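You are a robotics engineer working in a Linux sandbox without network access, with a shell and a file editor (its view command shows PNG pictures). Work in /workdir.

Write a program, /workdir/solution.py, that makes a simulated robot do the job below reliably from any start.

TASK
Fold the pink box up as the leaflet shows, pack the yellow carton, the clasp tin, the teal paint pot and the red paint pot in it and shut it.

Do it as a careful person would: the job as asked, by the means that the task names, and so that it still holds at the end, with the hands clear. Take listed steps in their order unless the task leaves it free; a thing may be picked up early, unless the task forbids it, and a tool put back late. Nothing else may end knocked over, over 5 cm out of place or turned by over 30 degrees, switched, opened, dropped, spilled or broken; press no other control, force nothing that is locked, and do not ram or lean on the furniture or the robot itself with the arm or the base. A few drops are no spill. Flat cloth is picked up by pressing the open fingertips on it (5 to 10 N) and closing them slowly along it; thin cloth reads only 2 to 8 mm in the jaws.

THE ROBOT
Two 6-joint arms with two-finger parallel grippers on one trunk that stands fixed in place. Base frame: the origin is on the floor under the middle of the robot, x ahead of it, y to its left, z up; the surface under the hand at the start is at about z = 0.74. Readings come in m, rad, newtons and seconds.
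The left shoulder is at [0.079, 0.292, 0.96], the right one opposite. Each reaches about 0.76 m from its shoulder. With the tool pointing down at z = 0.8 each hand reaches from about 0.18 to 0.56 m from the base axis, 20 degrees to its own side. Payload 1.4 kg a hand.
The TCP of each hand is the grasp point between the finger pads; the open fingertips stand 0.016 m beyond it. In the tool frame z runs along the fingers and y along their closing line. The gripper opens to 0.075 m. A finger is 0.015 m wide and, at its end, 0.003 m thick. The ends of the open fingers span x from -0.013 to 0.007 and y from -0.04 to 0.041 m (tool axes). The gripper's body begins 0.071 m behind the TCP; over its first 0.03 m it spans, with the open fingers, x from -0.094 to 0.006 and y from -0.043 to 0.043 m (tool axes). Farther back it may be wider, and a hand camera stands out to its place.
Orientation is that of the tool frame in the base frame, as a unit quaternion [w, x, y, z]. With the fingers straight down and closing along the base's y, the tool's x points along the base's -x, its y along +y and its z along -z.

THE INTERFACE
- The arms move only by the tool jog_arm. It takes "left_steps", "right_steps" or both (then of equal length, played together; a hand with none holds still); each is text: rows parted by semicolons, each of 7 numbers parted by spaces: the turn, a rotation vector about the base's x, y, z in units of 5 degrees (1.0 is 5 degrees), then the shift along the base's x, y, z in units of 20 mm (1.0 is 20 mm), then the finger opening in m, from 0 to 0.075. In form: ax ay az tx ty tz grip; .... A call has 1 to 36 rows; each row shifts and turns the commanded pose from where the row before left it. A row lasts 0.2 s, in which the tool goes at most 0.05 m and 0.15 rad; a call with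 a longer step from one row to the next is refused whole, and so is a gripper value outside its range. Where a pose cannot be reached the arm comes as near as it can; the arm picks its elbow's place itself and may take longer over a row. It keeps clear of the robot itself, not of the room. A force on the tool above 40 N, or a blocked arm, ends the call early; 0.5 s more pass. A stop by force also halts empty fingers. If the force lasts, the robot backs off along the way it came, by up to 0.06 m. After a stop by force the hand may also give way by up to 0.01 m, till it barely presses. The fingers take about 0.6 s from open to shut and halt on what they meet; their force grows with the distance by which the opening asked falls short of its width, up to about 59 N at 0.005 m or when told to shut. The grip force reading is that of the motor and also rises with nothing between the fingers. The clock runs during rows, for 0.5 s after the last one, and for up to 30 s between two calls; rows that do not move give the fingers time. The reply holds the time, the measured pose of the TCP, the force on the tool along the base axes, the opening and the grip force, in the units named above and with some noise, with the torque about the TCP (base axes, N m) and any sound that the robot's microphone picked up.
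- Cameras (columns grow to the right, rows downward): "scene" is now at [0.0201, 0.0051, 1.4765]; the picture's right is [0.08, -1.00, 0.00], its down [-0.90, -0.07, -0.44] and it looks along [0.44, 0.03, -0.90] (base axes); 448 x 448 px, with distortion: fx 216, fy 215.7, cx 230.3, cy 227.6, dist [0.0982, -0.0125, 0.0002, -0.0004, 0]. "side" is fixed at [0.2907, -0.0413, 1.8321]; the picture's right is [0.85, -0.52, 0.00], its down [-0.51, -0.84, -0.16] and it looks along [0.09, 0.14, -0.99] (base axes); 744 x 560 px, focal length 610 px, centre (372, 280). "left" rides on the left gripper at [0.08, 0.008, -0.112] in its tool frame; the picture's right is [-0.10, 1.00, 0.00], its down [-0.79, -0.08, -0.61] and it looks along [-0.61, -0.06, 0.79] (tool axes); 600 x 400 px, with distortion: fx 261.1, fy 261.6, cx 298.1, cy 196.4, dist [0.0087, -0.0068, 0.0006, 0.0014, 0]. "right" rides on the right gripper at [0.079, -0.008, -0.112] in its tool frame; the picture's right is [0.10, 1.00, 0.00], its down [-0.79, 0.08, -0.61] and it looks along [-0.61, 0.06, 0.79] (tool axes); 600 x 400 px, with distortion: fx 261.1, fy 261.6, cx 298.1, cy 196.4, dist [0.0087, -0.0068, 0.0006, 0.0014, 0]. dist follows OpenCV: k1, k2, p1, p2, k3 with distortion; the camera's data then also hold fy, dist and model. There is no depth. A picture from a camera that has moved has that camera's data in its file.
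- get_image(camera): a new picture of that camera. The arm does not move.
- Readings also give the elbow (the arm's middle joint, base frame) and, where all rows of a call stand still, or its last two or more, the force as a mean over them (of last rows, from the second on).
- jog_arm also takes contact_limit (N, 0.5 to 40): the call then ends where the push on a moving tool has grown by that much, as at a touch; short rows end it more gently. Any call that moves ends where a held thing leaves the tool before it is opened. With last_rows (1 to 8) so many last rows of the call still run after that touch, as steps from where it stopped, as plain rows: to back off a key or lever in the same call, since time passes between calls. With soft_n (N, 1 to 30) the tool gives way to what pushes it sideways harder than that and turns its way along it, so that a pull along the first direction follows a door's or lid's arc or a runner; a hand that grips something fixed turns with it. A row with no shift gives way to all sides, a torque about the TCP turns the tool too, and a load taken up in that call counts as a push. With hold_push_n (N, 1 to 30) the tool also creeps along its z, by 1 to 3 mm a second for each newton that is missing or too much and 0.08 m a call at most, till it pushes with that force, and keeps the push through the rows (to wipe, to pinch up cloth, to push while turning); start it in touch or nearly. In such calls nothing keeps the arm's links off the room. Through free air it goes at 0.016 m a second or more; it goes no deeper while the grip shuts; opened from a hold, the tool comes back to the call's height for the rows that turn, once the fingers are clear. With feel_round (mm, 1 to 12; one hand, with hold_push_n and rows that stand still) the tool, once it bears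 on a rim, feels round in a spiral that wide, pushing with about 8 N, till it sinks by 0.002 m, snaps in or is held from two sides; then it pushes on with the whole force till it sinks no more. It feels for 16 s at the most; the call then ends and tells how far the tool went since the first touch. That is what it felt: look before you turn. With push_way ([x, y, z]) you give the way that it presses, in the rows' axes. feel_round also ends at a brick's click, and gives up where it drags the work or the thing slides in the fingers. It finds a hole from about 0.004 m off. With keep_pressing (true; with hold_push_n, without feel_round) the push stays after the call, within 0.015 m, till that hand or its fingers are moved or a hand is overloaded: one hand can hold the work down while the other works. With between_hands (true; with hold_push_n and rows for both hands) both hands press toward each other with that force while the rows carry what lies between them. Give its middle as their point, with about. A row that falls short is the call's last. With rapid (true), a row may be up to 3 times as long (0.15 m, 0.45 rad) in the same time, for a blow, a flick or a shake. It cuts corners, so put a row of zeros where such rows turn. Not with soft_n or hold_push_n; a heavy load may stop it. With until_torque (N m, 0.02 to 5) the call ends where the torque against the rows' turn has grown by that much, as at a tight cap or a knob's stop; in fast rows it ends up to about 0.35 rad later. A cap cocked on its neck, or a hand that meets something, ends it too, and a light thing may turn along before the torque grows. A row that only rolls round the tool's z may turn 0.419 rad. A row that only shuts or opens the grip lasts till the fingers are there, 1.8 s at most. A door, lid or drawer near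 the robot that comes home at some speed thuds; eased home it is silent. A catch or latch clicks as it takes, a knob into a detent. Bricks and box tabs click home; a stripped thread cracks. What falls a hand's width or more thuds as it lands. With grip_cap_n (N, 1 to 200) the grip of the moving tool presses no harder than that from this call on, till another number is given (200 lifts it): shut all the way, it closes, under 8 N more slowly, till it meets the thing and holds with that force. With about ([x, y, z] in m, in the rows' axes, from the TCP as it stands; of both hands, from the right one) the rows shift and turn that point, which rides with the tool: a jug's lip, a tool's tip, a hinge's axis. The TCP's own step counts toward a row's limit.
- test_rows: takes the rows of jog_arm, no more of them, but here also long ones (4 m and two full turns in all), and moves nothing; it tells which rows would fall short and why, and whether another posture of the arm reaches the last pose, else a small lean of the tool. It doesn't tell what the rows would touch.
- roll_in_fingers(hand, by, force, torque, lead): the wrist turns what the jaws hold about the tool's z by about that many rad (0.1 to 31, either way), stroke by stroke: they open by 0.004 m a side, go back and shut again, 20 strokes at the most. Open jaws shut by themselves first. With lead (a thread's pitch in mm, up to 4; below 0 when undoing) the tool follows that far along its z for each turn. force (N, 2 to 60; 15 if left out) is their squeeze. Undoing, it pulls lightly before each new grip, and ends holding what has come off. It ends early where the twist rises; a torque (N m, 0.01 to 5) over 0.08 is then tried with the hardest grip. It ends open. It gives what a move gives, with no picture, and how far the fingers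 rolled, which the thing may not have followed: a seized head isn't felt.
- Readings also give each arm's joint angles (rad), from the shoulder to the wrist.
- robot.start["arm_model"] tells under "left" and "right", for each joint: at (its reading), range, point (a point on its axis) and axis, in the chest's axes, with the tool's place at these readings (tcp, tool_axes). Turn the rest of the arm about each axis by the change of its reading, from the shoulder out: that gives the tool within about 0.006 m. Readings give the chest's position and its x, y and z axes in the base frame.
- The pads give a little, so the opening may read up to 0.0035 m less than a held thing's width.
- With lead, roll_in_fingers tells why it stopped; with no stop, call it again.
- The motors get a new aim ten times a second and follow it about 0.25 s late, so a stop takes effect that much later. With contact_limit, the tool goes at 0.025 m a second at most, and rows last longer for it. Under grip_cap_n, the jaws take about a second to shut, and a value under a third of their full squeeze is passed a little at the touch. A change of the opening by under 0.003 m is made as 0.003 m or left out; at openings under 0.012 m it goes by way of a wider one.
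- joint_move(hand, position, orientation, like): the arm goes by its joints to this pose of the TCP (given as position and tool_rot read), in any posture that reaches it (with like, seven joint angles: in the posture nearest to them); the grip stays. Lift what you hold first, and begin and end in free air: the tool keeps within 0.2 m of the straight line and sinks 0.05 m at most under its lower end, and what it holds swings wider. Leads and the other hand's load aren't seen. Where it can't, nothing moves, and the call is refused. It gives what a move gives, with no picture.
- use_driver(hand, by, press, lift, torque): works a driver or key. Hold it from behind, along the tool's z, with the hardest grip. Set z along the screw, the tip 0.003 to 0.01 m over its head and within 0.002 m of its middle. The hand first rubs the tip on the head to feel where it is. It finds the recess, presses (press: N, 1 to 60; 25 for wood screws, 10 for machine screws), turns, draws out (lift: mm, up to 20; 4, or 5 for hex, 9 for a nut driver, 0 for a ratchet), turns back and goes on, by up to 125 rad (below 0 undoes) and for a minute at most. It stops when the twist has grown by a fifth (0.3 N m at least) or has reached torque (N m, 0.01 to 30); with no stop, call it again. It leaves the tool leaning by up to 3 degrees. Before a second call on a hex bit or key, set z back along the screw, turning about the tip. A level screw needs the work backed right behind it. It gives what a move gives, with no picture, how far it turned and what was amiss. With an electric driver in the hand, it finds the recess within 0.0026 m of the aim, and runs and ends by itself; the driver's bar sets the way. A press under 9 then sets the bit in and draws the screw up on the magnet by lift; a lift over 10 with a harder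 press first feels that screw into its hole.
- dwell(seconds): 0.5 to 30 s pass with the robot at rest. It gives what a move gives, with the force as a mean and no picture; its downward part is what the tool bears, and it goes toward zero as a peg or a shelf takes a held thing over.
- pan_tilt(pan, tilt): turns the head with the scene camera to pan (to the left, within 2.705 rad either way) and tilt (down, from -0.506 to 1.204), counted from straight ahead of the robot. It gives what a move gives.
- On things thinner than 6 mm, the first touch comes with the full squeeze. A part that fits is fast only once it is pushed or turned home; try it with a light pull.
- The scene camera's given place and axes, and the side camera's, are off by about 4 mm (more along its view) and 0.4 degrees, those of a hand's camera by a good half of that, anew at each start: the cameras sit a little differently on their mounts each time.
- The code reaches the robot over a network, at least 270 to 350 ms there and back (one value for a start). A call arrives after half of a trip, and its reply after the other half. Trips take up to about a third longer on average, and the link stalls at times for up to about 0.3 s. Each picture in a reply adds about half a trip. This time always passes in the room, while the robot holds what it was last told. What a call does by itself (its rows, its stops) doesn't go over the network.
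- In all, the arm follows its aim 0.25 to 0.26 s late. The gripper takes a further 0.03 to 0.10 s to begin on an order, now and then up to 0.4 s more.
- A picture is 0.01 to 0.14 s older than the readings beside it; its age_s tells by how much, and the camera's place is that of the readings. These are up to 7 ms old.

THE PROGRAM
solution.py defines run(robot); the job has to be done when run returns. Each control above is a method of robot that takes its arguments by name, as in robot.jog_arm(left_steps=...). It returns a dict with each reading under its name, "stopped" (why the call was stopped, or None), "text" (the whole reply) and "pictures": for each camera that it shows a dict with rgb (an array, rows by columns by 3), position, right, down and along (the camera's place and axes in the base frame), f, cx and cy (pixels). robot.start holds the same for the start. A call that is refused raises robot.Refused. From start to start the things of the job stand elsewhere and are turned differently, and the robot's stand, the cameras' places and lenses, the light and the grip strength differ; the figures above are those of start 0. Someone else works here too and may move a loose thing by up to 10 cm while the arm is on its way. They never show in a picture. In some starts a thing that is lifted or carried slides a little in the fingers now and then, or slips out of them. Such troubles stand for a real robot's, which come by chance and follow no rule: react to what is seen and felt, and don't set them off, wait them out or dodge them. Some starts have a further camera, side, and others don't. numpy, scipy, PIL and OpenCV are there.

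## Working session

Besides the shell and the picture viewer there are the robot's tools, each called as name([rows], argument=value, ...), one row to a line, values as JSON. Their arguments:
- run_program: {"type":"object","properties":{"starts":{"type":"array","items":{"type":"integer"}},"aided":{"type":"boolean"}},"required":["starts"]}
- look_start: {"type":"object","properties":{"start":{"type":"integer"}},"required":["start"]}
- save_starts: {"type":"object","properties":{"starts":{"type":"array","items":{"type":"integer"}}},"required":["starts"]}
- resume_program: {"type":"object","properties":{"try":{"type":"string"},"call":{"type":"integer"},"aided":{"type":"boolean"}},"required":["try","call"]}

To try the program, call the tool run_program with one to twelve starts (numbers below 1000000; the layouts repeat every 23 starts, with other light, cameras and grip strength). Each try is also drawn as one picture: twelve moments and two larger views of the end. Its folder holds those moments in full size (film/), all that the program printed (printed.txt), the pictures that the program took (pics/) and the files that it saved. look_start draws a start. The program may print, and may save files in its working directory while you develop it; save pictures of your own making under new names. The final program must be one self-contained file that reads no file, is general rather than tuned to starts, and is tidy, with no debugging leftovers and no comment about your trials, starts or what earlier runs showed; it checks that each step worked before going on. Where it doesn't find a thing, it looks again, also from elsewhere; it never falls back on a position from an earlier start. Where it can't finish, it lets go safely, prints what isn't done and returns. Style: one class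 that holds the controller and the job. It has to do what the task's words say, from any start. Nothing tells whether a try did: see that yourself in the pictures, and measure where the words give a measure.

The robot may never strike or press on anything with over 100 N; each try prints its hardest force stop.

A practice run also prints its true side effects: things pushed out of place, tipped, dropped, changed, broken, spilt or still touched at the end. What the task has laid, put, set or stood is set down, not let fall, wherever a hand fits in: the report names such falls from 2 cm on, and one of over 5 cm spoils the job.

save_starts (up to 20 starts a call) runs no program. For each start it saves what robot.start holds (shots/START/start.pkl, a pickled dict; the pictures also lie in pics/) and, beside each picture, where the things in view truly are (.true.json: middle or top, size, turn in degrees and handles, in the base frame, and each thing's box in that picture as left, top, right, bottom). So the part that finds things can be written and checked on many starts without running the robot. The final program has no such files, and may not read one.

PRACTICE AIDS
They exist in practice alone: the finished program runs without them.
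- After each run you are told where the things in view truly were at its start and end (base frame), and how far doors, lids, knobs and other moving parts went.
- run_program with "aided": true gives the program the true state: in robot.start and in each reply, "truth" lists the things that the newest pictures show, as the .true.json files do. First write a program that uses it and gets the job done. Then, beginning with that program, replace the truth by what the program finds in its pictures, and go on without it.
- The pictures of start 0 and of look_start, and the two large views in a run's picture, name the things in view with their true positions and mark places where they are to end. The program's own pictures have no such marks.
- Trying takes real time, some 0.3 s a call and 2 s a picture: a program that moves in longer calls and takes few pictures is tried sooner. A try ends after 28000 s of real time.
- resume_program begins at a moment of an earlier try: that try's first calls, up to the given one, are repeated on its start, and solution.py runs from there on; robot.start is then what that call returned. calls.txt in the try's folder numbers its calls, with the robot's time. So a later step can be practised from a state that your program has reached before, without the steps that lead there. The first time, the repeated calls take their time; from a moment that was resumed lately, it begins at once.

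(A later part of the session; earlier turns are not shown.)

```bash
cd /workdir && ls && wc -l src/*.py && cat src/00_head.py
```

```text
__pycache__
build.py
dev.py
devlib.py
dry.py
dry2.py
dry3.py
ed.py
fit0.py
fitbody.py
lib.py
mont.py
old
pics
runs
shots
show.sh
solution.py
src
start0
states
stiff.py
stub.py
t0.py
t1.py
t2.py
t_bias.py
t_bias2.py
t_cal.py
t_col.py
t_ears.py
t_fp.py
t_front.py
t_grasp.py
t_hov.py
t_hov2.py
t_layouts.py
t_map.py
t_match.py
t_scene.py
v
  143 src/00_head.py
  242 src/10_arm.py
  370 src/20_see.py
  453 src/30_fold.py
  317 src/40_things.py
   84 src/50_job.py
 1609 total
"""Folds the pink mailer box, packs the four things of the kit into it and shuts it.

Lengths are in mm, angles of the card in degrees, joint angles in rad. The world frame is the
robot's base frame lifted to the table top. The box has a frame of its own in the middle of its
floor: u runs across it, v towards the lid.
"""
import itertools
import re
from collections import namedtuple
from contextlib import suppress
from functools import partial

import cv2
import numpy as np
from scipy import ndimage
from scipy.optimize import least_squares
from scipy.spatial.transform import Rotation

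EX, EY, EZ = np.eye(3)
ORIGIN = 740.0 * EZ
SIDE = {"left": 1, "right": -1}
OTHER = {"left": "right", "right": "left"}

# The arms.
JOINT_RANGE = np.array([[-2.58, 2.58], [-1.536, 2.059], [0.035, 3.054],
                        [-1.536, 1.536], [0.035, 3.107], [-2.059, 2.059]])
JOINT_STIFFNESS = 1e3 * np.array([320, 350, 350, 17, 16.5, 10])
JOINT_FRICTION = 1e-3 * np.array([0.7, 1.5, 1.5, 4.5, 4.5, 5.0])
UPPER_ARM, FOREARM, WRIST, ELBOW_KINK = 264.0, 252.24, 74.0, 0.24017
WRIST_TO_TCP = np.array([44.0, 0.0, 166.3])
FINGER_END = 16.0
# What a hand is to do: where its TCP is to be, its tool axes, its opening and the force that it is to exert.
Aim = namedtuple("Aim", "tcp axes grip force")
# A jog row, with the aim, the commanded pose and the joints' last directions that it leaves, and the aims to come.
Row = namedtuple("Row", "text aim pose heading rest")
# Spread of an arm's errors: joint zeros, place of the shoulder, place and turn of its camera.
ARM_SPREAD = np.array([.015, .015, .015, .07, .04, .04, 25, 10, 10, 2, 2, 2, .005, .005, .005])

# Corners of a gripper from the middle of its fingertips: x, y outside the finger, z (tool axes).
GRIPPER = np.array([(7, 3, 0), (-13, 3, 0), (6, 12, -28), (-40, 12, -28), (6, 33, -62), (-94, 33, -80),
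                    (6, 38, -114), (-94, 38, -120), (82, -10, -128), (105, -10, -146)])
TRUNK_FRONT, TRUNK_TOP, SHOULDER_RADIUS = 157.0, 124.0, 75.0

# The things to pack: the hand that takes each, its size, the sums of log red, green and blue by which it
# stands out from the table, how far its shape alone counts from near, its place and heading in the box,
# and how far beside that place it comes down. The lid's wings need the room along the side walls.
Thing = namedtuple("Thing", "hand length width height tints shape slot beside")
THINGS = {
    "yellow carton": Thing("right", 85, 48, 26, [(3, 3, -3)], 0.6, (24.5, 20, 0), 0),
    "clasp tin": Thing("right", 50, 50, 22, [(3, 3, 3)], 1.0, (-43.5, 20, 0), -6),
    "teal paint pot": Thing("left", 34, 34, 32, [(-4, 4, 0), (-4, -2, 6)], 0.5, (-32, -29, -90), 0),
    "red paint pot": Thing("left", 34, 34, 32, [(4, -4, 0), (6, 10, -16)], 0.5, (32, -29, -90), 0),
}
PACKING_PITCHES = (16, 24, 32)
ALL_PITCHES = (-24, -16, -8, 0, 8, 16, 24, 32, 41, 50)

# The map of the table.
CELL, MAP_LOW, MAP_HIGH = 4.0, (150, -620), (860, 620)

# The blank: each panel with its parent, a point of its crease, the way out from it, its corners.
CARD = 2.5
Panel = namedtuple("Panel", "parent crease out corners")


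def across(near_width, near, far_width, far):
    """Corners of a panel that lies across the middle line of the blank."""
    return [(-near_width, near), (near_width, near), (far_width, far), (-far_width, far)]


PANELS = {
    "floor": Panel(None, (0, 0), (0, 1), across(86.5, -71.5, 86.5, 71.5)),
    "front wall": Panel("floor", (0, -71.5), (0, -1), across(87.5, -71.5, 87.5, -116.6)),
    "wall top": Panel("front wall", (0, -116.6), (0, -1), across(84, -116.6, 84, -123.4)),
    "inner wall": Panel("wall top", (0, -123.4), (0, -1), across(84, -123.4, 81.5, -167)),
    "back wall": Panel("floor", (0, 71.5), (0, 1), across(87.5, 71.5, 87.5, 116.6)),
    "lid": Panel("back wall", (0, 116.6), (0, 1), across(82, 116.6, 82, 250)),
    "flap": Panel("lid", (0, 250), (0, 1), across(77, 250, 66, 288)),
}
for _name, _parent, _crease, _out, _corners in [
        ("side", "floor", (86.5, 0), (1, 0), [(86.5, -68.2), (132, -68.2), (132, 68.2), (86.5, 68.2)]),
        ("front ear", "{} side", (110, -68.2), (0, -1),
         [(89.5, -68.2), (130, -68.2), (130, -106), (120, -127), (89.5, -127)]),
        ("back ear", "{} side", (110, 68.2), (0, 1),
         [(89.5, 68.2), (130, 68.2), (130, 101), (120, 121.5), (89.5, 121.5)]),
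        ("wing", "lid", (82, 183), (1, 0),
         [(82, 123.5), (94, 127.5), (104, 138), (119.5, 165), (119.5, 229), (82, 244.4)]),
        ("tab", "inner wall", (48, -167), (0, -1), [(31, -167), (64.5, -167), (64, -170), (31.5, -170)])]:
    for _hand, _side in SIDE.items():
        _flip = np.array([-_side, 1])
        PANELS[f"{_hand} {_name}"] = Panel(_parent.format(_hand), _crease * _flip, _out * _flip, _corners * _flip)

SIDES_UP = {f"{hand} {name}": angle for hand in SIDE for name, angle in (("side", 90), ("front ear", 90), ("back ear", 81))}
TRAY = {**SIDES_UP, "front wall": 90, "wall top": 81, "inner wall": 99}
SHUT, AJAR = {"back wall": 88, "lid": 93, "flap": 86}, {"back wall": 45, "lid": 42, "flap": 55}

# Where the box stands for each part of the work (x, y from the lane, turn), how far it is folded when
# it gets there, and the room that the hands need beside it (from and to in u, from and to in v).
Station = namedtuple("Station", "place folds room")
STATIONS = {
    "sides": Station((372, 0, -90), {}, (-215, 215, -5, 90)),
    "front": Station((402, 0, -45), SIDES_UP, (-60, 25, -250, 0)),
    "wings": Station((350, 0, -90), TRAY, (-220, 220, 180, 270)),
    "lid": Station((400, 60, -180), TRAY, (-80, 5, 0, 390)),
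}
PIVOT = 60.0
# Points near the blank's rim by which it is drawn over the table.
HOLDS = [(0, -140), (0, 266)] + [(side * u, v) for side in (1, -1) for u, v in
                                 ((108, -95), (108, 0), (108, 92), (98, 195), (55, -140), (45, 266), (50, 0), (50, 150))]


class Stuck(Exception):
    """The job cannot go on."""


def turn(vector):
    """Rotation matrix of a rotation vector."""
    return cv2.Rodrigues(np.asarray(vector, float))[0]


def turn_of(matrix):
    """Rotation vector of a rotation matrix."""
    return Rotation.from_matrix(matrix).as_rotvec()


def about(axis, degrees):
    return turn(np.asarray(axis) * np.radians(degrees))


def unit(vectors):
    return vectors / np.maximum(np.linalg.norm(vectors, axis=-1, keepdims=True), 1e-9)


def flat(point, z=0.0):
    """The point over or under the given one at height z."""
    return np.array([point[0], point[1], z], float)


def polar(degrees):
    return np.array([np.cos(np.radians(degrees)), np.sin(np.radians(degrees))])


def wrap(degrees, period=360):
    return (degrees + period / 2) % period - period / 2
```

```bash
cd /workdir && cat src/10_arm.py
```

```text
class BoxPacker:
    """Drives both arms, reads the cameras and does the job."""

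    def __init__(self, robot):
        self.robot = robot
        self.reading = robot.start
        self.skew = {hand: np.zeros(15) for hand in SIDE}
        self.mount, self.sent, self.aim, self.lead, self.heading = {}, {}, {}, {}, {}
        for hand in SIDE:
            self.sync(hand)
            tcp, axes = self.sent[hand]
            eye, view = self.read_place(robot.start["pictures"][hand])
            self.mount[hand] = axes.T @ (eye - tcp), axes.T @ view
        self.place = np.zeros(3)
        self.folds = dict.fromkeys(PANELS, 0.0)
        self.rims = self.borders()
        self.things, self.packed = {}, {}
        self.table, self.lane, self.clicks = None, 0.0, 0
        self.glare = dict.fromkeys(SIDE, 0.0)

    # ------------------------------------------------------------------ kinematics

    @staticmethod
    def forward(hand, q):
        """TCP, tool axes and Jacobian of an ideal arm at these joint angles."""
        side = SIDE[hand]
        radial = flat(polar(np.degrees(-side * q[0])))
        level = np.array([-radial[1], radial[0], 0])
        base = np.array([60.0, 300 * side, 220])
        shoulder = base + 20 * radial
        slopes = q[1], q[1] + q[2] - ELBOW_KINK, q[1] + q[2] + q[3]
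        upper, lower, last = (radial * np.sin(a) + EZ * np.cos(a) for a in slopes)
        elbow = shoulder + UPPER_ARM * upper
        cuff = elbow + FOREARM * lower
        wrist = cuff + WRIST * last
        pivot = np.cross(last, level)
        z = last * np.sin(q[4]) - side * level * np.cos(q[4])
        x = -turn(-side * z * q[5]) @ pivot
        axes = np.column_stack([x, np.cross(z, x), z])
        tcp = wrist + axes @ WRIST_TO_TCP
        joints = np.array([-side * EZ, level, level, level, side * pivot, -side * z])
        arms = tcp - np.array([base, shoulder, elbow, cuff, wrist, wrist])
        return tcp, axes, np.hstack([np.cross(joints, arms), joints]).T

    @staticmethod
    def inverse(hand, tcp, axes):
        """Joint angles of an ideal arm for this pose; the elbow is nearly straight where it is too far."""
        side = SIDE[hand]
        wrist = tcp - axes @ WRIST_TO_TCP - (60, 300 * side, 220)
        radial = unit(flat(wrist))
        level = np.array([-radial[1], radial[0], 0])
        z = axes[:, 2]
        pitch = np.arctan2(z @ radial, -z[2])
        out, up = wrist @ radial - 20 - WRIST * np.sin(pitch), wrist[2] + WRIST * np.cos(pitch)
        bend = np.arccos(np.clip((out ** 2 + up ** 2 - UPPER_ARM ** 2 - FOREARM ** 2)
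                                 / (2 * UPPER_ARM * FOREARM), -1, 0.985))
        lift = np.arctan2(out, up) - np.arctan2(FOREARM * np.sin(bend), UPPER_ARM + FOREARM * np.cos(bend))
        pivot = radial * np.cos(pitch) + EZ * np.sin(pitch)
        roll = np.arctan2(np.cross(pivot, axes[:, 0]) @ z, -pivot @ axes[:, 0])
        return np.array([-side * np.arctan2(radial[1], radial[0]), lift, bend + ELBOW_KINK,
                         np.pi - pitch - lift - bend - ELBOW_KINK,
                         np.pi / 2 + side * np.arcsin(z @ level), side * roll])

    def angles(self, hand):
        """The joint angles as they are read."""
        tcp = 1e3 * np.array(self.reading[hand + "_position"]) - ORIGIN
        axes = Rotation.from_quat(np.roll(self.reading[hand + "_tool_rot"], -1)).as_matrix()
        return self.inverse(hand, tcp, axes)

    def true_pose(self, hand, q=None, skew=None):
        """Where the tool truly is at these readings (the present ones by default)."""
        skew = self.skew[hand] if skew is None else skew
        tcp, axes, _ = self.forward(hand, (self.angles(hand) if q is None else q) + skew[:6])
        return tcp + skew[6:9], axes

    def joints(self, hand, aim):
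        """The readings at which the tool truly is at its aim."""
        return self.inverse(hand, aim.tcp - self.skew[hand][6:9], aim.axes) - self.skew[hand][:6]

    def slack(self, hand, aim):
        """How far the arm is from its joint limits and from full stretch at this aim (rad)."""
        q = self.joints(hand, aim)
        return min(*(q - JOINT_RANGE[:, 0]), *(JOINT_RANGE[:, 1] - q), (q[2] - ELBOW_KINK - 0.25) / 2)

    # ------------------------------------------------------------------ moving

    @staticmethod
    def stance(hand, out, tilt=0.0, pitch=0.0):
        """Tool axes with the jaws closing along `out`.

        The hand leans towards `out` by `tilt` and towards its camera by `pitch`. The camera is on
        the robot's side or on the hand's own.
        """
        camera = np.cross(EZ, out)
        camera = camera * np.sign(camera @ (-1, 0.7 * SIDE[hand], 0))
        upright = np.column_stack([camera, np.cross(camera, EZ), -EZ])
        return about(np.cross(EZ, out), tilt) @ about(np.cross(EZ, camera), pitch) @ upright

    @staticmethod
    def tip_at(point, axes, grip=0.0, finger=None, force=(0, 0, 0)):
        """The aim that puts a fingertip at a point: the one on the side `finger`, else their middle."""
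        shift = 0 if finger is None else np.sign(axes[:, 1] @ finger) * grip / 2
        return Aim(point - axes @ (0, shift, FINGER_END), axes, grip, np.array(force, float))

    def tip(self, hand, finger=None):
        """Where that fingertip is now."""
        tcp, axes = self.true_pose(hand)
        return tcp - self.tip_at(np.zeros(3), axes, self.opening(hand), finger).tcp

    def opening(self, hand):
        return 1e3 * self.reading[hand + "_gripper_width"]

    def sync(self, hand):
        """Takes the measured pose for the commanded one."""
        self.sent[hand] = self.forward(hand, self.angles(hand))[:2]
        grip = self.aim[hand].grip if hand in self.aim else min(75.0, self.opening(hand))
        self.aim[hand] = Aim(*self.true_pose(hand), grip, np.zeros(3))
        self.lead[hand], self.heading[hand] = np.zeros(6), np.zeros(6)

    def rows(self, hand, aims, speed):
        """The jog rows along straight lines through the aims, made up for the give and friction of the joints."""
        rows, start, (tcp, axes), heading = [], self.aim[hand], self.sent[hand], self.heading[hand]
        before = self.joints(hand, start)
        for index, end in enumerate(aims):
            swing = turn_of(end.axes @ start.axes.T)
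            count = max(1, int(np.ceil(max(np.linalg.norm(end.tcp - start.tcp) / (0.2 * speed),
                                           np.linalg.norm(swing) / 0.14))))
            for part in np.arange(1, count + 1) / count:
                aim = Aim(start.tcp + part * (end.tcp - start.tcp), turn(part * swing) @ start.axes,
                          start.grip + part * (end.grip - start.grip), start.force + part * (end.force - start.force))
                q = self.joints(hand, aim)
                heading, before = np.clip(heading + (q - before) / 0.002, -1, 1), q
                load = np.r_[aim.force, np.cross(FINGER_END * aim.axes[:, 2], aim.force)] @ self.forward(hand, q)[2]
                q = q + self.lead[hand] + JOINT_FRICTION * heading + load / JOINT_STIFFNESS
                next_tcp, next_axes, _ = self.forward(hand, np.clip(q, *(JOINT_RANGE + (0.02, -0.02)).T))
                step = np.r_[np.degrees(turn_of(next_axes @ axes.T)) / 5, (next_tcp - tcp) / 20]
                split = int(max(np.linalg.norm(step[:3]) / 1.7, np.linalg.norm(step[3:]) / 2.45)) + 1
                text = " ".join(f"{x:.4f}" for x in (*step / split, aim.grip / 1e3))
                tcp, axes = next_tcp, next_axes
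                rows += [Row(text, aim, (tcp, axes), heading, aims[index:])] * split
            start = end
        return rows

    def move(self, paths, speed=200.0, laden=False, **options):
        """Takes each hand in `paths` through its aims; tells whether they got there unhindered.

        Card that springs out of the fingers ends a call, too. Unless the hand is `laden`, it goes on then.
        """
        rows = {hand: self.rows(hand, aims, speed) for hand, aims in paths.items()}
        length = max(map(len, rows.values()))
        for own in rows.values():
            own += [own[-1]._replace(text=f"0 0 0 0 0 0 {own[-1].aim.grip / 1e3:.4f}")] * (length - len(own))
        for first in range(0, length, 36):
            steps = {hand + "_steps": ";".join(row.text for row in own[first:first + 36]) for hand, own in rows.items()}
            self.reading = self.robot.jog_arm(**steps, **options)
            self.clicks += self.reading["text"].count("click")
            ended = re.search(r"(?:stopped in|out of reach.*?) row (\d+)", self.reading["text"])
            last = {hand: own[:first + (int(ended[1]) if ended else 36)][-1] for hand, own in rows.items()}
            for hand, row in last.items():
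                _, self.aim[hand], self.sent[hand], self.heading[hand], _ = row
            if self.reading["stopped"]:
                onward = "left the tool" in self.reading["text"] and not laden
                rest = {hand: [aim] for hand, aim in self.aim.items() if hand not in paths and aim.force.any()}
                rest.update({hand: row.rest for hand, row in last.items() if onward})
                for hand in SIDE:
                    self.sync(hand)
                return bool(rest) and self.move(rest, speed, **options) and onward
            if ended:
                return False
        return True

    def go(self, hand, *aims, **options):
        return self.move({hand: aims}, **options)

    def shifted(self, hand, shift, **changes):
        """The hand's present aim, shifted and without force."""
        aim = self.aim[hand]
        return aim._replace(**{"tcp": aim.tcp + shift, "force": np.zeros(3), **changes})

    def route(self, hand, goal, over):
        """Aims that lead to the goal by the joints, with the TCP at least `over` high on the way."""
        ends = [aim._replace(tcp=flat(aim.tcp, max(over, aim.tcp[2])), force=np.zeros(3))
                for aim in (self.aim[hand], goal)]
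        first, last = (self.joints(hand, aim) for aim in ends)
        count = 1 + int(max(np.linalg.norm(ends[1].tcp - ends[0].tcp) / 35,
                            np.linalg.norm(turn_of(ends[1].axes @ ends[0].axes.T)) / 0.13))
        aims = ends[:1] if ends[0].tcp[2] > self.aim[hand].tcp[2] + 1 else []
        for part in np.arange(1, count + 1) / count:
            tcp, axes = self.true_pose(hand, first + part * (last - first))
            aims.append(goal._replace(tcp=flat(tcp, max(tcp[2], over)), axes=axes, force=np.zeros(3)))
        return aims + [goal]

    def travel(self, goals, over=110.0):
        """Brings each hand in `goals` to its aim through free air."""
        for _ in range(2):
            for hand in goals:
                self.lead[hand] = np.zeros(6)
            arrived = self.move({hand: self.route(hand, goal, over) for hand, goal in goals.items()})
            astray = [hand for hand, goal in goals.items() if not arrived or self.error(hand) > 6.5
                      or np.abs(self.joints(hand, goal) - self.angles(hand)).max() > 0.025]
            for hand in astray:
                self.sync(hand)
            if not arrived:
                raise Stuck("an arm was stopped on its way")
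            if not astray:
                return

    def error(self, hand):
        return np.linalg.norm(self.true_pose(hand)[0] - self.aim[hand].tcp)

    def settle(self, *hands, within=0.8):
        """Makes up for what the soft joints fall short of the aim."""
        for _ in range(3):
            off = [hand for hand in hands if self.error(hand) > within]
            if not off:
                return
            for hand in off:
                short = np.clip(self.joints(hand, self.aim[hand]) - self.angles(hand), -0.03, 0.03)
                self.lead[hand] += 0.75 * short
                self.heading[hand] = np.clip(self.heading[hand] + np.clip(short / 0.002, -1.2, 1.2), -1, 1)
            self.move({hand: [self.aim[hand]] for hand in off})

    def parked(self, hand):
        return Aim(np.array([250.0, 280 * SIDE[hand], 280]), self.stance(hand, EY, pitch=20),
                   self.aim[hand].grip, np.zeros(3))

    def park(self, *hands):
        goals = {hand: self.parked(hand) for hand in hands
                 if np.linalg.norm(self.aim[hand].tcp - self.parked(hand).tcp) > 20}
        if goals:
            self.travel(goals, over=130)

    def swing_aside(self):
        """Both hands from their parking places to where they hide nothing from the head camera."""
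        aims = {}
        for hand, side in SIDE.items():
            swing, base = about(EZ, 45 * side), np.array([60.0, 300 * side, 0])
            aim = self.parked(hand)
            aims[hand] = aim._replace(tcp=base + swing @ (aim.tcp - base), axes=swing @ aim.axes)
        self.travel(aims)
```

```bash
cd /workdir && cat src/20_see.py
```

```text
    # ------------------------------------------------------------------ cameras

    @staticmethod
    def read_place(picture):
        """Place and axes of a camera as its picture tells them."""
        view = np.column_stack([picture[key] for key in ("right", "down", "along")])
        return 1e3 * np.array(picture["position"]) - ORIGIN, Rotation.from_matrix(view).as_matrix()

    def camera_pose(self, hand, q, skew=None):
        """True place and axes of a hand's camera at these readings."""
        skew = self.skew[hand] if skew is None else skew
        tcp, axes = self.true_pose(hand, q, skew)
        eye, view = self.mount[hand]
        return tcp + axes @ (eye + skew[9:12]), axes @ turn(skew[12:]) @ view

    @staticmethod
    def burnt(picture):
        """The share of a picture that is plain white."""
        return (picture["rgb"][::4, ::4].min(-1) > 245).mean()

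    def shoot(self, camera):
        """A new picture, with the camera's place `eye` and its axes `view` in the world frame.

        The exposure wavers, so a picture that is burnt out is taken again.
        """
        pictures = []
        while len(pictures) < 4 and all(self.burnt(picture) > 0.15 for picture in pictures):
            pictures.append(dict(self.robot.get_image(camera=camera)["pictures"][camera]))
        picture = min(pictures, key=self.burnt)
        eye, view = self.read_place(picture)
        if camera in SIDE:
            axes = view @ self.mount[camera][1].T
            picture["q"] = self.inverse(camera, eye - axes @ self.mount[camera][0], axes)
            eye, view = self.camera_pose(camera, picture["q"])
        picture.update(eye=eye, view=view, smooth=cv2.GaussianBlur(picture["rgb"].astype(np.float32), (0, 0), 0.7))
        return picture

    @staticmethod
    def project(picture, points):
        """Pixels of world points; those behind the camera or far to its side land outside the picture."""
        seen = (points - picture["eye"]) @ picture["view"]
        x, y = np.moveaxis(seen[..., :2] / np.maximum(seen[..., 2:], 1.0), -1, 0)
        k1, k2, p1, p2, _ = picture.get("dist", np.zeros(5))
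        square = np.minimum(x * x + y * y, 3.0)
        gain = 1 + k1 * square + k2 * square ** 2
        x, y = x * gain + 2 * p1 * x * y + p2 * (square + 2 * x * x), y * gain + 2 * p2 * x * y + p1 * (square + 2 * y * y)
        pixels = np.stack([picture["f"] * x + picture["cx"], picture.get("fy", picture["f"]) * y + picture["cy"]], -1)
        return np.where(seen[..., 2:] > 20, pixels, -1e4).clip(-1e4, 1e4)

    @staticmethod
    def sample(picture, pixels):
        """Colours at a grid of pixels; black outside the picture."""
        return cv2.remap(picture["smooth"], pixels.astype(np.float32), None, cv2.INTER_LINEAR)

    def plan_view(self, picture, low, high, step, z=0.0):
        """A grid of points between two corners at height z, and the picture's colours at them."""
        x, y = np.meshgrid(np.arange(low[0], high[0], step), np.arange(low[1], high[1], step), indexing="ij")
        points = np.stack([x, y, np.full(x.shape, z)], -1)
        return points, self.sample(picture, self.project(picture, points))

    # ------------------------------------------------------------------ the model of the box

    @staticmethod
    def frames(place, folds):
        """For each panel, the turn and shift that take its points from the flat blank into the world."""
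        frames = {None: (about(EZ, place[2]), flat(place, CARD / 2))}
        for name, panel in PANELS.items():
            axes, shift = frames[panel.parent]
            if folds.get(name):
                bend, crease = about((panel.out[1], -panel.out[0], 0), folds[name]), flat(panel.crease)
                axes, shift = axes @ bend, shift + axes @ (crease - bend @ crease)
            frames[name] = axes, shift
        return tuple(np.array([frames[name][k] for name in PANELS]) for k in (0, 1))

    def spot(self, u, v, z=0.0):
        """World point of a point in the box's frame."""
        return flat(self.place) + self.way(u, v, z)

    def way(self, u, v, z=0.0):
        """World direction of a direction in the box's frame."""
        return about(EZ, self.place[2]) @ (u, v, z)

    @staticmethod
    def sides(corners):
        """Start, run and outward normal of each side of a convex polygon."""
        corners = np.array(corners, float)
        runs = np.roll(corners, -1, 0) - corners
        normals = unit(runs[:, ::-1] * (1, -1))
        return corners, runs, normals * np.sign(((corners - corners.mean(0)) * normals).sum(1))[:, None]

    def first_hit(self, frames, eye, rays):
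        """For each ray from the eye, the first panel that it meets (-1: none) and how far off that is."""
        hit, depth = np.full(len(rays), -1), np.full(len(rays), np.inf)
        for index, (panel, axes, shift) in enumerate(zip(PANELS.values(), *frames)):
            start, runs = (eye - shift) @ axes, rays @ axes
            reach = -start[2] / np.where(np.abs(runs[:, 2]) < 1e-6, 1e-6, runs[:, 2])
            corners, _, normals = self.sides(panel.corners)
            inside = ((start + reach[:, None] * runs)[:, :2] @ normals.T <= (corners * normals).sum(1)).all(1)
            nearer = inside & (reach > 0) & (reach < depth)
            hit[nearer], depth[nearer] = index, reach[nearer]
        return hit, depth

    def borders(self):
        """Points round the panels: their panel, place, run and way out in it, and whether the card is cut there."""
        found = []
        for index, panel in enumerate(PANELS.values()):
            for corner, run, normal in zip(*self.sides(panel.corners)):
                length = np.linalg.norm(run)
                found += [(index, *(corner + run * at / length), 0, *run / length, 0, *normal, 0)
                          for at in np.linspace(3, length - 3, int(length / 5)) if length > 12]
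        owner, local, runs, outs = np.split(np.array(found), (1, 4, 7), axis=1)
        blank = self.frames(np.zeros(3), {})
        cut = self.first_hit(blank, 1e6 * EZ, unit(local + 0.5 * outs - 1e6 * EZ))[0] < 0
        return owner[:, 0].astype(int), local, runs, outs, cut

    def edges(self, picture, frames):
        """The box's edges that show in a picture.

        Gives points on them as panel and place in it, their pixels, the normals in the picture, and
        whether the pink ends there, at the room or at a white cut face, or only changes its shade.
        """
        owner, local, runs, outs, cut = (np.repeat(part, 2, axis=0) for part in self.rims)
        local[:, 2] = np.resize((CARD / 2, -CARD / 2), len(local))
        faces, runs, outs = (np.einsum("nij,nj->ni", frames[0][owner], part) for part in (unit(local * EZ), runs, outs))
        points = self.carried(frames, owner, local)
        rays = points - picture["eye"]
        depth = np.linalg.norm(rays, axis=1)
        white = cut & ((rays * outs).sum(1) < -0.25 * depth)
        beyond = unit(np.cross(runs, rays))
        beyond *= np.sign((beyond * np.where(white[:, None], -faces, outs)).sum(1))[:, None]
        within, front = self.first_hit(frames, picture["eye"], unit(rays - 2 * beyond))
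        behind, far = self.first_hit(frames, picture["eye"], unit(rays + 3.5 * beyond))
        bent = np.abs((frames[0][behind][:, :, 2] * faces).sum(1)) < 0.8
        outline = (((beyond * faces).sum(1) > 0) & ((beyond * outs).sum(1) > 0.12)
                   & ((behind < 0) | (far > depth + 14) & (behind != owner) & (bent | (points[:, 2] > 9))))
        pixels = self.project(picture, points)
        keep = ((within >= 0) & (front > depth - 6) & (far > depth - 6)
                & np.where(white, (behind < 0) | (points[:, 2] > 9), outline)
                & (pixels > 6).all(1) & (pixels < np.array(picture["rgb"].shape[1::-1]) - 7).all(1))
        along = unit(self.project(picture, points + runs) - pixels)
        normals = along[:, ::-1] * (1, -1)
        normals *= np.sign(((self.project(picture, points + beyond) - pixels) * normals).sum(1))[:, None]
        return owner[keep], local[keep], pixels[keep], normals[keep], (white | (behind < 0))[keep]

    @staticmethod
    def carried(frames, owner, local):
        return np.einsum("nij,nj->ni", frames[0][owner], local) + frames[1][owner]

    def contrast(self, picture, pixels, normals, lone, reach):
        """Offsets across each edge and how much the picture looks like that edge there (1: clearly)."""
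        offsets = np.arange(-reach - 2.5, reach + 2.6, 0.5)
        colours = self.sample(picture, pixels[:, None] + normals[:, None] * offsets[:, None]) + 8
        logs = np.log(colours)
        step = logs[:, 3:-7] - logs[:, 7:-3]
        outline = (1.25 * step[..., 0] - step[..., 1]) / 0.08
        shade = np.abs(step.mean(-1)) / 0.05
        light = colours[..., 0] > 0.3 * np.percentile(picture["smooth"][::8, ::8, 0], 90)
        open_view = light[:, :-10] & light[:, 10:]
        in_view = (open_view.mean(1) > 0.5) & (colours.min((1, 2)) < 248)
        return offsets[5:-5], np.where(lone[:, None], outline, shade) * open_view, in_view

    def fit(self, picture, camera=(0, 0), place=(0, 0), folds=None, reaches=(12, 8, 5, 3, 3)):
        """Fits the model to the edges in a picture.

        `camera` and `place` give the spread of their shift and turn, `folds` that of each crease
        that may have moved. Gives the picture with its camera moved, the box's place, its folds,
        the information on the change of all these, and the number of edge points that agree.
        """
        folds = folds or {}
        spread = np.r_[np.repeat(camera, 3), place[0], place[0], place[1], list(folds.values())]
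        free = np.flatnonzero(spread)

        def state(x):
            change = np.zeros(len(spread))
            change[free] = x * spread[free]
            bent = {name: self.folds[name] + by for name, by in zip(folds, change[9:])}
            return (dict(picture, eye=picture["eye"] + change[:3], view=turn(change[3:6]) @ picture["view"]),
                    self.place + change[6:9], {**self.folds, **bent})

        x, information, agree = np.zeros(len(free)), np.eye(len(free)), 0
        for reach in reaches:
            moved, *box = state(x)
            owner, local, pixels, normals, lone = self.edges(moved, self.frames(*box))
            if len(owner) < 12:
                break
            offsets, strength, _ = self.contrast(picture, pixels, normals, lone, reach)
            strength = np.sqrt(strength.clip(0))
            best = (strength * (1 - 0.4 * (offsets / reach) ** 2))[:, 1:-1].argmax(1) + 1
            before, peak, after = (strength[np.arange(len(best)), best + k] for k in (-1, 0, 1))
            off = offsets[best] + (0.25 * (after - before) / np.maximum(2 * peak - before - after, 1e-3)).clip(-.5, .5)
            slopes = np.zeros((len(owner), len(free)))
            for k, nudge in enumerate(0.01 * np.eye(len(free))):
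                moved, *box = state(x + nudge)
                shifted = self.project(moved, self.carried(self.frames(*box), owner, local))
                slopes[:, k] = ((shifted - pixels) * normals).sum(1) / 0.01
            step, scale = np.zeros(len(free)), reach / 4
            for _ in range(6):
                weight = (peak > 0.8) * np.where(lone, 0.5, 0.2) / (scale ** 2 + (off - slopes @ step) ** 2)
                information = (slopes.T * weight) @ slopes + np.eye(len(free))
                step = np.linalg.solve(information, (slopes.T * weight) @ off - x)
            x = x + step
            agree = int(((peak > 0.8) & (np.abs(off - slopes @ step) < 1)).sum())
        return *state(x), information / np.outer(spread[free], spread[free]), agree

    def support(self, picture, folds):
        """How many more of the model's edge points show in a picture than fail to, and the share that do."""
        _, _, pixels, normals, lone = self.edges(picture, self.frames(self.place, folds))
        if not len(pixels):
            return 0.0, 0.0
        _, strength, in_view = self.contrast(picture, pixels, normals, lone, 2)
        shown = strength.max(1).clip(0, 1.5)[in_view & lone] / 1.5
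        return (shown - 0.4).sum(), shown.sum() / max(len(shown), 40)

    def measure(self, picture, names):
        """Updates the box's place and the named folds from a picture; gives the share of its edges that show."""
        for reaches in (20, 12, 8, 5, 3), (5, 3):
            self.place = self.fit(picture, place=(8, 3), reaches=reaches)[1]
            for name in names:
                self.folds[name] = max(range(-4, 125, 4), key=lambda angle: (
                    self.support(picture, {**self.folds, name: angle})[0] - abs(angle - self.folds[name]) / 100))
        _, self.place, self.folds, _, _ = self.fit(picture, place=(4, 2), folds=dict.fromkeys(names, 4), reaches=(4, 3))
        return self.support(picture, self.folds)[1]

    def viewpoint(self, hand, point, height):
        """An aim from which the hand's camera sees a point of the table from above, clear of the fingers."""
        for pitch in range(-10, 41, 5):
            axes = self.stance(hand, EY, pitch=pitch)
            eye = flat(point, height) - EX * height * np.tan(np.radians(pitch + 19))
            aim = Aim(eye - axes @ self.mount[hand][0], axes, 0.0, np.zeros(3))
            if self.slack(hand, aim) > 0.1:
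                break
        return aim._replace(tcp=np.maximum(aim.tcp, (250, -np.inf, height - 140)))

    def glance(self, hand, u, v, names=(), guesses=({},), height=270.0):
        """Looks at the box from over one of its points; updates its place and the named folds if the model fits.

        `guesses` are the folds from which the search begins. Gives the picture, or None if it does not fit.
        """
        place, folds = self.place.copy(), dict(self.folds)
        self.travel({hand: self.viewpoint(hand, self.spot(u, v), height)}, over=125 if len(guesses) < 2 else 230)
        picture, fits = self.shoot(hand), [(0.55, place, folds)]
        for guess in guesses:
            self.place, self.folds = place.copy(), {**folds, **guess}
            fits.append((self.measure(picture, names), self.place, self.folds))
        share, self.place, self.folds = max(fits, key=lambda fit: fit[0])
        return picture if share > 0.55 else None

    def look(self, u, v, *names, guesses=({},)):
        """Glances with the clearer camera; if that fails, from the head, with the other hand, and from lower down."""
        for hand in SIDE:
            if self.aim[hand].force.any():
                self.let_go(hand, rise=90)
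        best = "right" if self.glare["right"] < self.glare["left"] + 0.05 else "left"
        for attempt, (hand, height) in enumerate([(best, 270), (best, 270), (OTHER[best], 270), (best, 225), (OTHER[best], 225)]):
            if attempt == 1:
                self.find_box(self.overview())
            self.park(OTHER[hand])
            picture = self.glance(hand, u, v, names, guesses, height)
            if picture:
                return picture
        raise Stuck("the box does not look as it should")

    # ------------------------------------------------------------------ finding the blank

    def overview(self, pan=0.0):
        """A picture from the head with both arms out of its way."""
        self.park(*SIDE)
        self.swing_aside()
        self.reading = self.robot.pan_tilt(pan=pan, tilt=1.0)
        picture = self.shoot("scene")
        self.park(*SIDE)
        return picture

    def panels(self, place, folds):
        """The corners of each panel in the world."""
        return [np.array([flat(corner) for corner in panel.corners]) @ axes.T + shift
                for panel, axes, shift in zip(PANELS.values(), *self.frames(place, folds))]

    @staticmethod
    def paint(shape, outlines):
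        """A mask with these outlines (rows, columns) filled."""
        mask = np.zeros(shape, np.uint8)
        for outline in outlines:
            cv2.fillPoly(mask, [np.round(outline[:, 1::-1]).astype(np.int32)], 1)
        return mask

    def find_box(self, picture):
        """Finds the box, folded as far as it is, in a picture from the head."""
        step, eye = 5.0, picture["eye"]
        points, colours = self.plan_view(picture, (-80, -650), (1050, 650), step)
        pink = np.log(colours + 8) @ (1.3, -1.6, 0.6)
        middle = pink[(np.abs(points[..., :2] - (480, 0)) < (180, 330)).all(-1)]
        pink = ((pink - np.percentile(middle, 30)) / np.ptp(np.percentile(middle, (30, 88)))).clip(0, 1)
        best, guess = -np.inf, flat(self.place)
        for yaw in range(0, 360, 3):
            shadows = [eye + (corners - eye) * eye[2] / (eye[2] - corners[:, 2:])
                       for corners in self.panels((*guess[:2], yaw), self.folds)]
            shape = self.paint((129, 129), [(shadow - guess) / step + 64 for shadow in shadows]).astype(np.float32)
            shape = 2 * shape - cv2.dilate(shape, np.ones((11, 11)))
            score = cv2.matchTemplate(pink.astype(np.float32), shape, cv2.TM_CCORR) / (shape > 0).sum()
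            if score.max() > best:
                row, column = np.unravel_index(score.argmax(), score.shape)
                best, self.place = score.max(), np.array([*points[row + 64, column + 64, :2], wrap(yaw)])
        self.place = self.fit(picture, camera=(3, 0.002), place=(10, 4), reaches=(5, 3, 2))[1]
        return best > 0.5

    def survey_poses(self, hand, count=8):
        """Poses that differ well from each other and in which the hand's camera sees the blank."""
        side, picture = SIDE[hand], self.robot.start["pictures"][hand]
        corners = np.concatenate(self.panels(self.place, self.folds))
        poses = []
        for x, y, z, lean, pitch, roll in itertools.product(
                (310, 390, 470, 550), (-70, 20, 110), (100, 150), (-10, 15, 40), (0, 25), (-40, 0, 90)):
            axes = about(EX, -side * lean) @ about(EY, -pitch) @ about(EZ, -side * roll) @ self.stance(hand, EY)
            aim = Aim(np.array([x, side * y, z], float), axes, 0.0, np.zeros(3))
            q, wrist = self.joints(hand, aim), aim.tcp - axes @ WRIST_TO_TCP
            eye, view = self.camera_pose(hand, q)
            pixels = self.project(dict(picture, eye=eye, view=view), corners)
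            if (self.slack(hand, aim) > 0.2 and min(eye[0], wrist[0] - 40) > 200 and eye[2] > 120
                    and max(abs(eye[1]), abs(wrist[1])) < 240
                    and ((pixels > 0) & (pixels < (600, 280))).all(1).mean() > 0.45):
                poses.append((q, aim))
        chosen = [self.joints(hand, self.aim[hand])]
        picked = []
        for _ in range(min(count, len(poses))):
            picked.append(max(poses, key=lambda pose: min(np.linalg.norm(pose[0] - q) for q in chosen)))
            chosen.append(picked[-1][0])
        order = min(itertools.permutations(range(len(picked))),
                    key=lambda tour: np.abs(np.diff([chosen[k + 1] for k in (-1, *tour, -1)], axis=0)).max(1).sum())
        return [picked[k][1] for k in order]

    def calibrate(self):
        """Learns where each hand and its camera truly are from pictures of the flat blank."""
        sights, first = [], self.place.copy()
        for hand in SIDE:
            for aim in self.survey_poses(hand):
                self.travel({hand: aim}, over=100)
                picture = self.shoot(hand)
                self.glare[hand] += (self.burnt(picture) - self.glare[hand]) / 5
                seen, _, _, information, agree = self.fit(picture, camera=(15, 0.06), reaches=(36, 30, 20, 12, 8, 5, 3, 3))
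                if agree > 50:
                    lever = np.eye(6)
                    lever[:3, 3:] = np.cross(np.eye(3), seen["eye"] - self.true_pose(hand)[0]).T
                    doubt = np.linalg.inv(information) + lever @ np.diag([0.8] * 3 + [0.003] * 3) ** 2 @ lever.T
                    sights.append((hand, picture["q"], self.place.copy(), seen["eye"], seen["view"],
                                   np.linalg.inv(np.linalg.cholesky(doubt))))
                    self.adjust(sights, first)
            self.park(hand)
        return all(sum(sight[0] == hand for sight in sights) >= 4 for hand in SIDE)

    def adjust(self, sights, first):
        """The arms' errors and the blank's place that explain all sights of it best."""
        def misfit(x):
            skews, place = dict(zip(SIDE, x[:30].reshape(2, 15) * ARM_SPREAD)), first + x[30:] * (6, 6, 1)
            errors = [x]
            for hand, q, assumed, eye, view, weight in sights:
                swing = about(EZ, place[2] - assumed[2])
                own_eye, own_view = self.camera_pose(hand, q, skews[hand])
                errors.append(weight @ np.r_[flat(place) + swing @ (eye - flat(assumed)) - own_eye,
                                             turn_of(swing @ view @ own_view.T)])
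            return np.concatenate(errors)

        start = np.r_[self.skew["left"] / ARM_SPREAD, self.skew["right"] / ARM_SPREAD, (self.place - first) / (6, 6, 1)]
        result = least_squares(misfit, start, loss="soft_l1", f_scale=2, max_nfev=12)
        self.place = first + result.x[30:] * (6, 6, 1)
        for hand, skew in zip(SIDE, result.x[:30].reshape(2, 15) * ARM_SPREAD):
            q = self.joints(hand, self.aim[hand])
            self.skew[hand] = skew
            self.aim[hand] = Aim(*self.true_pose(hand, q), *self.aim[hand][2:])
```

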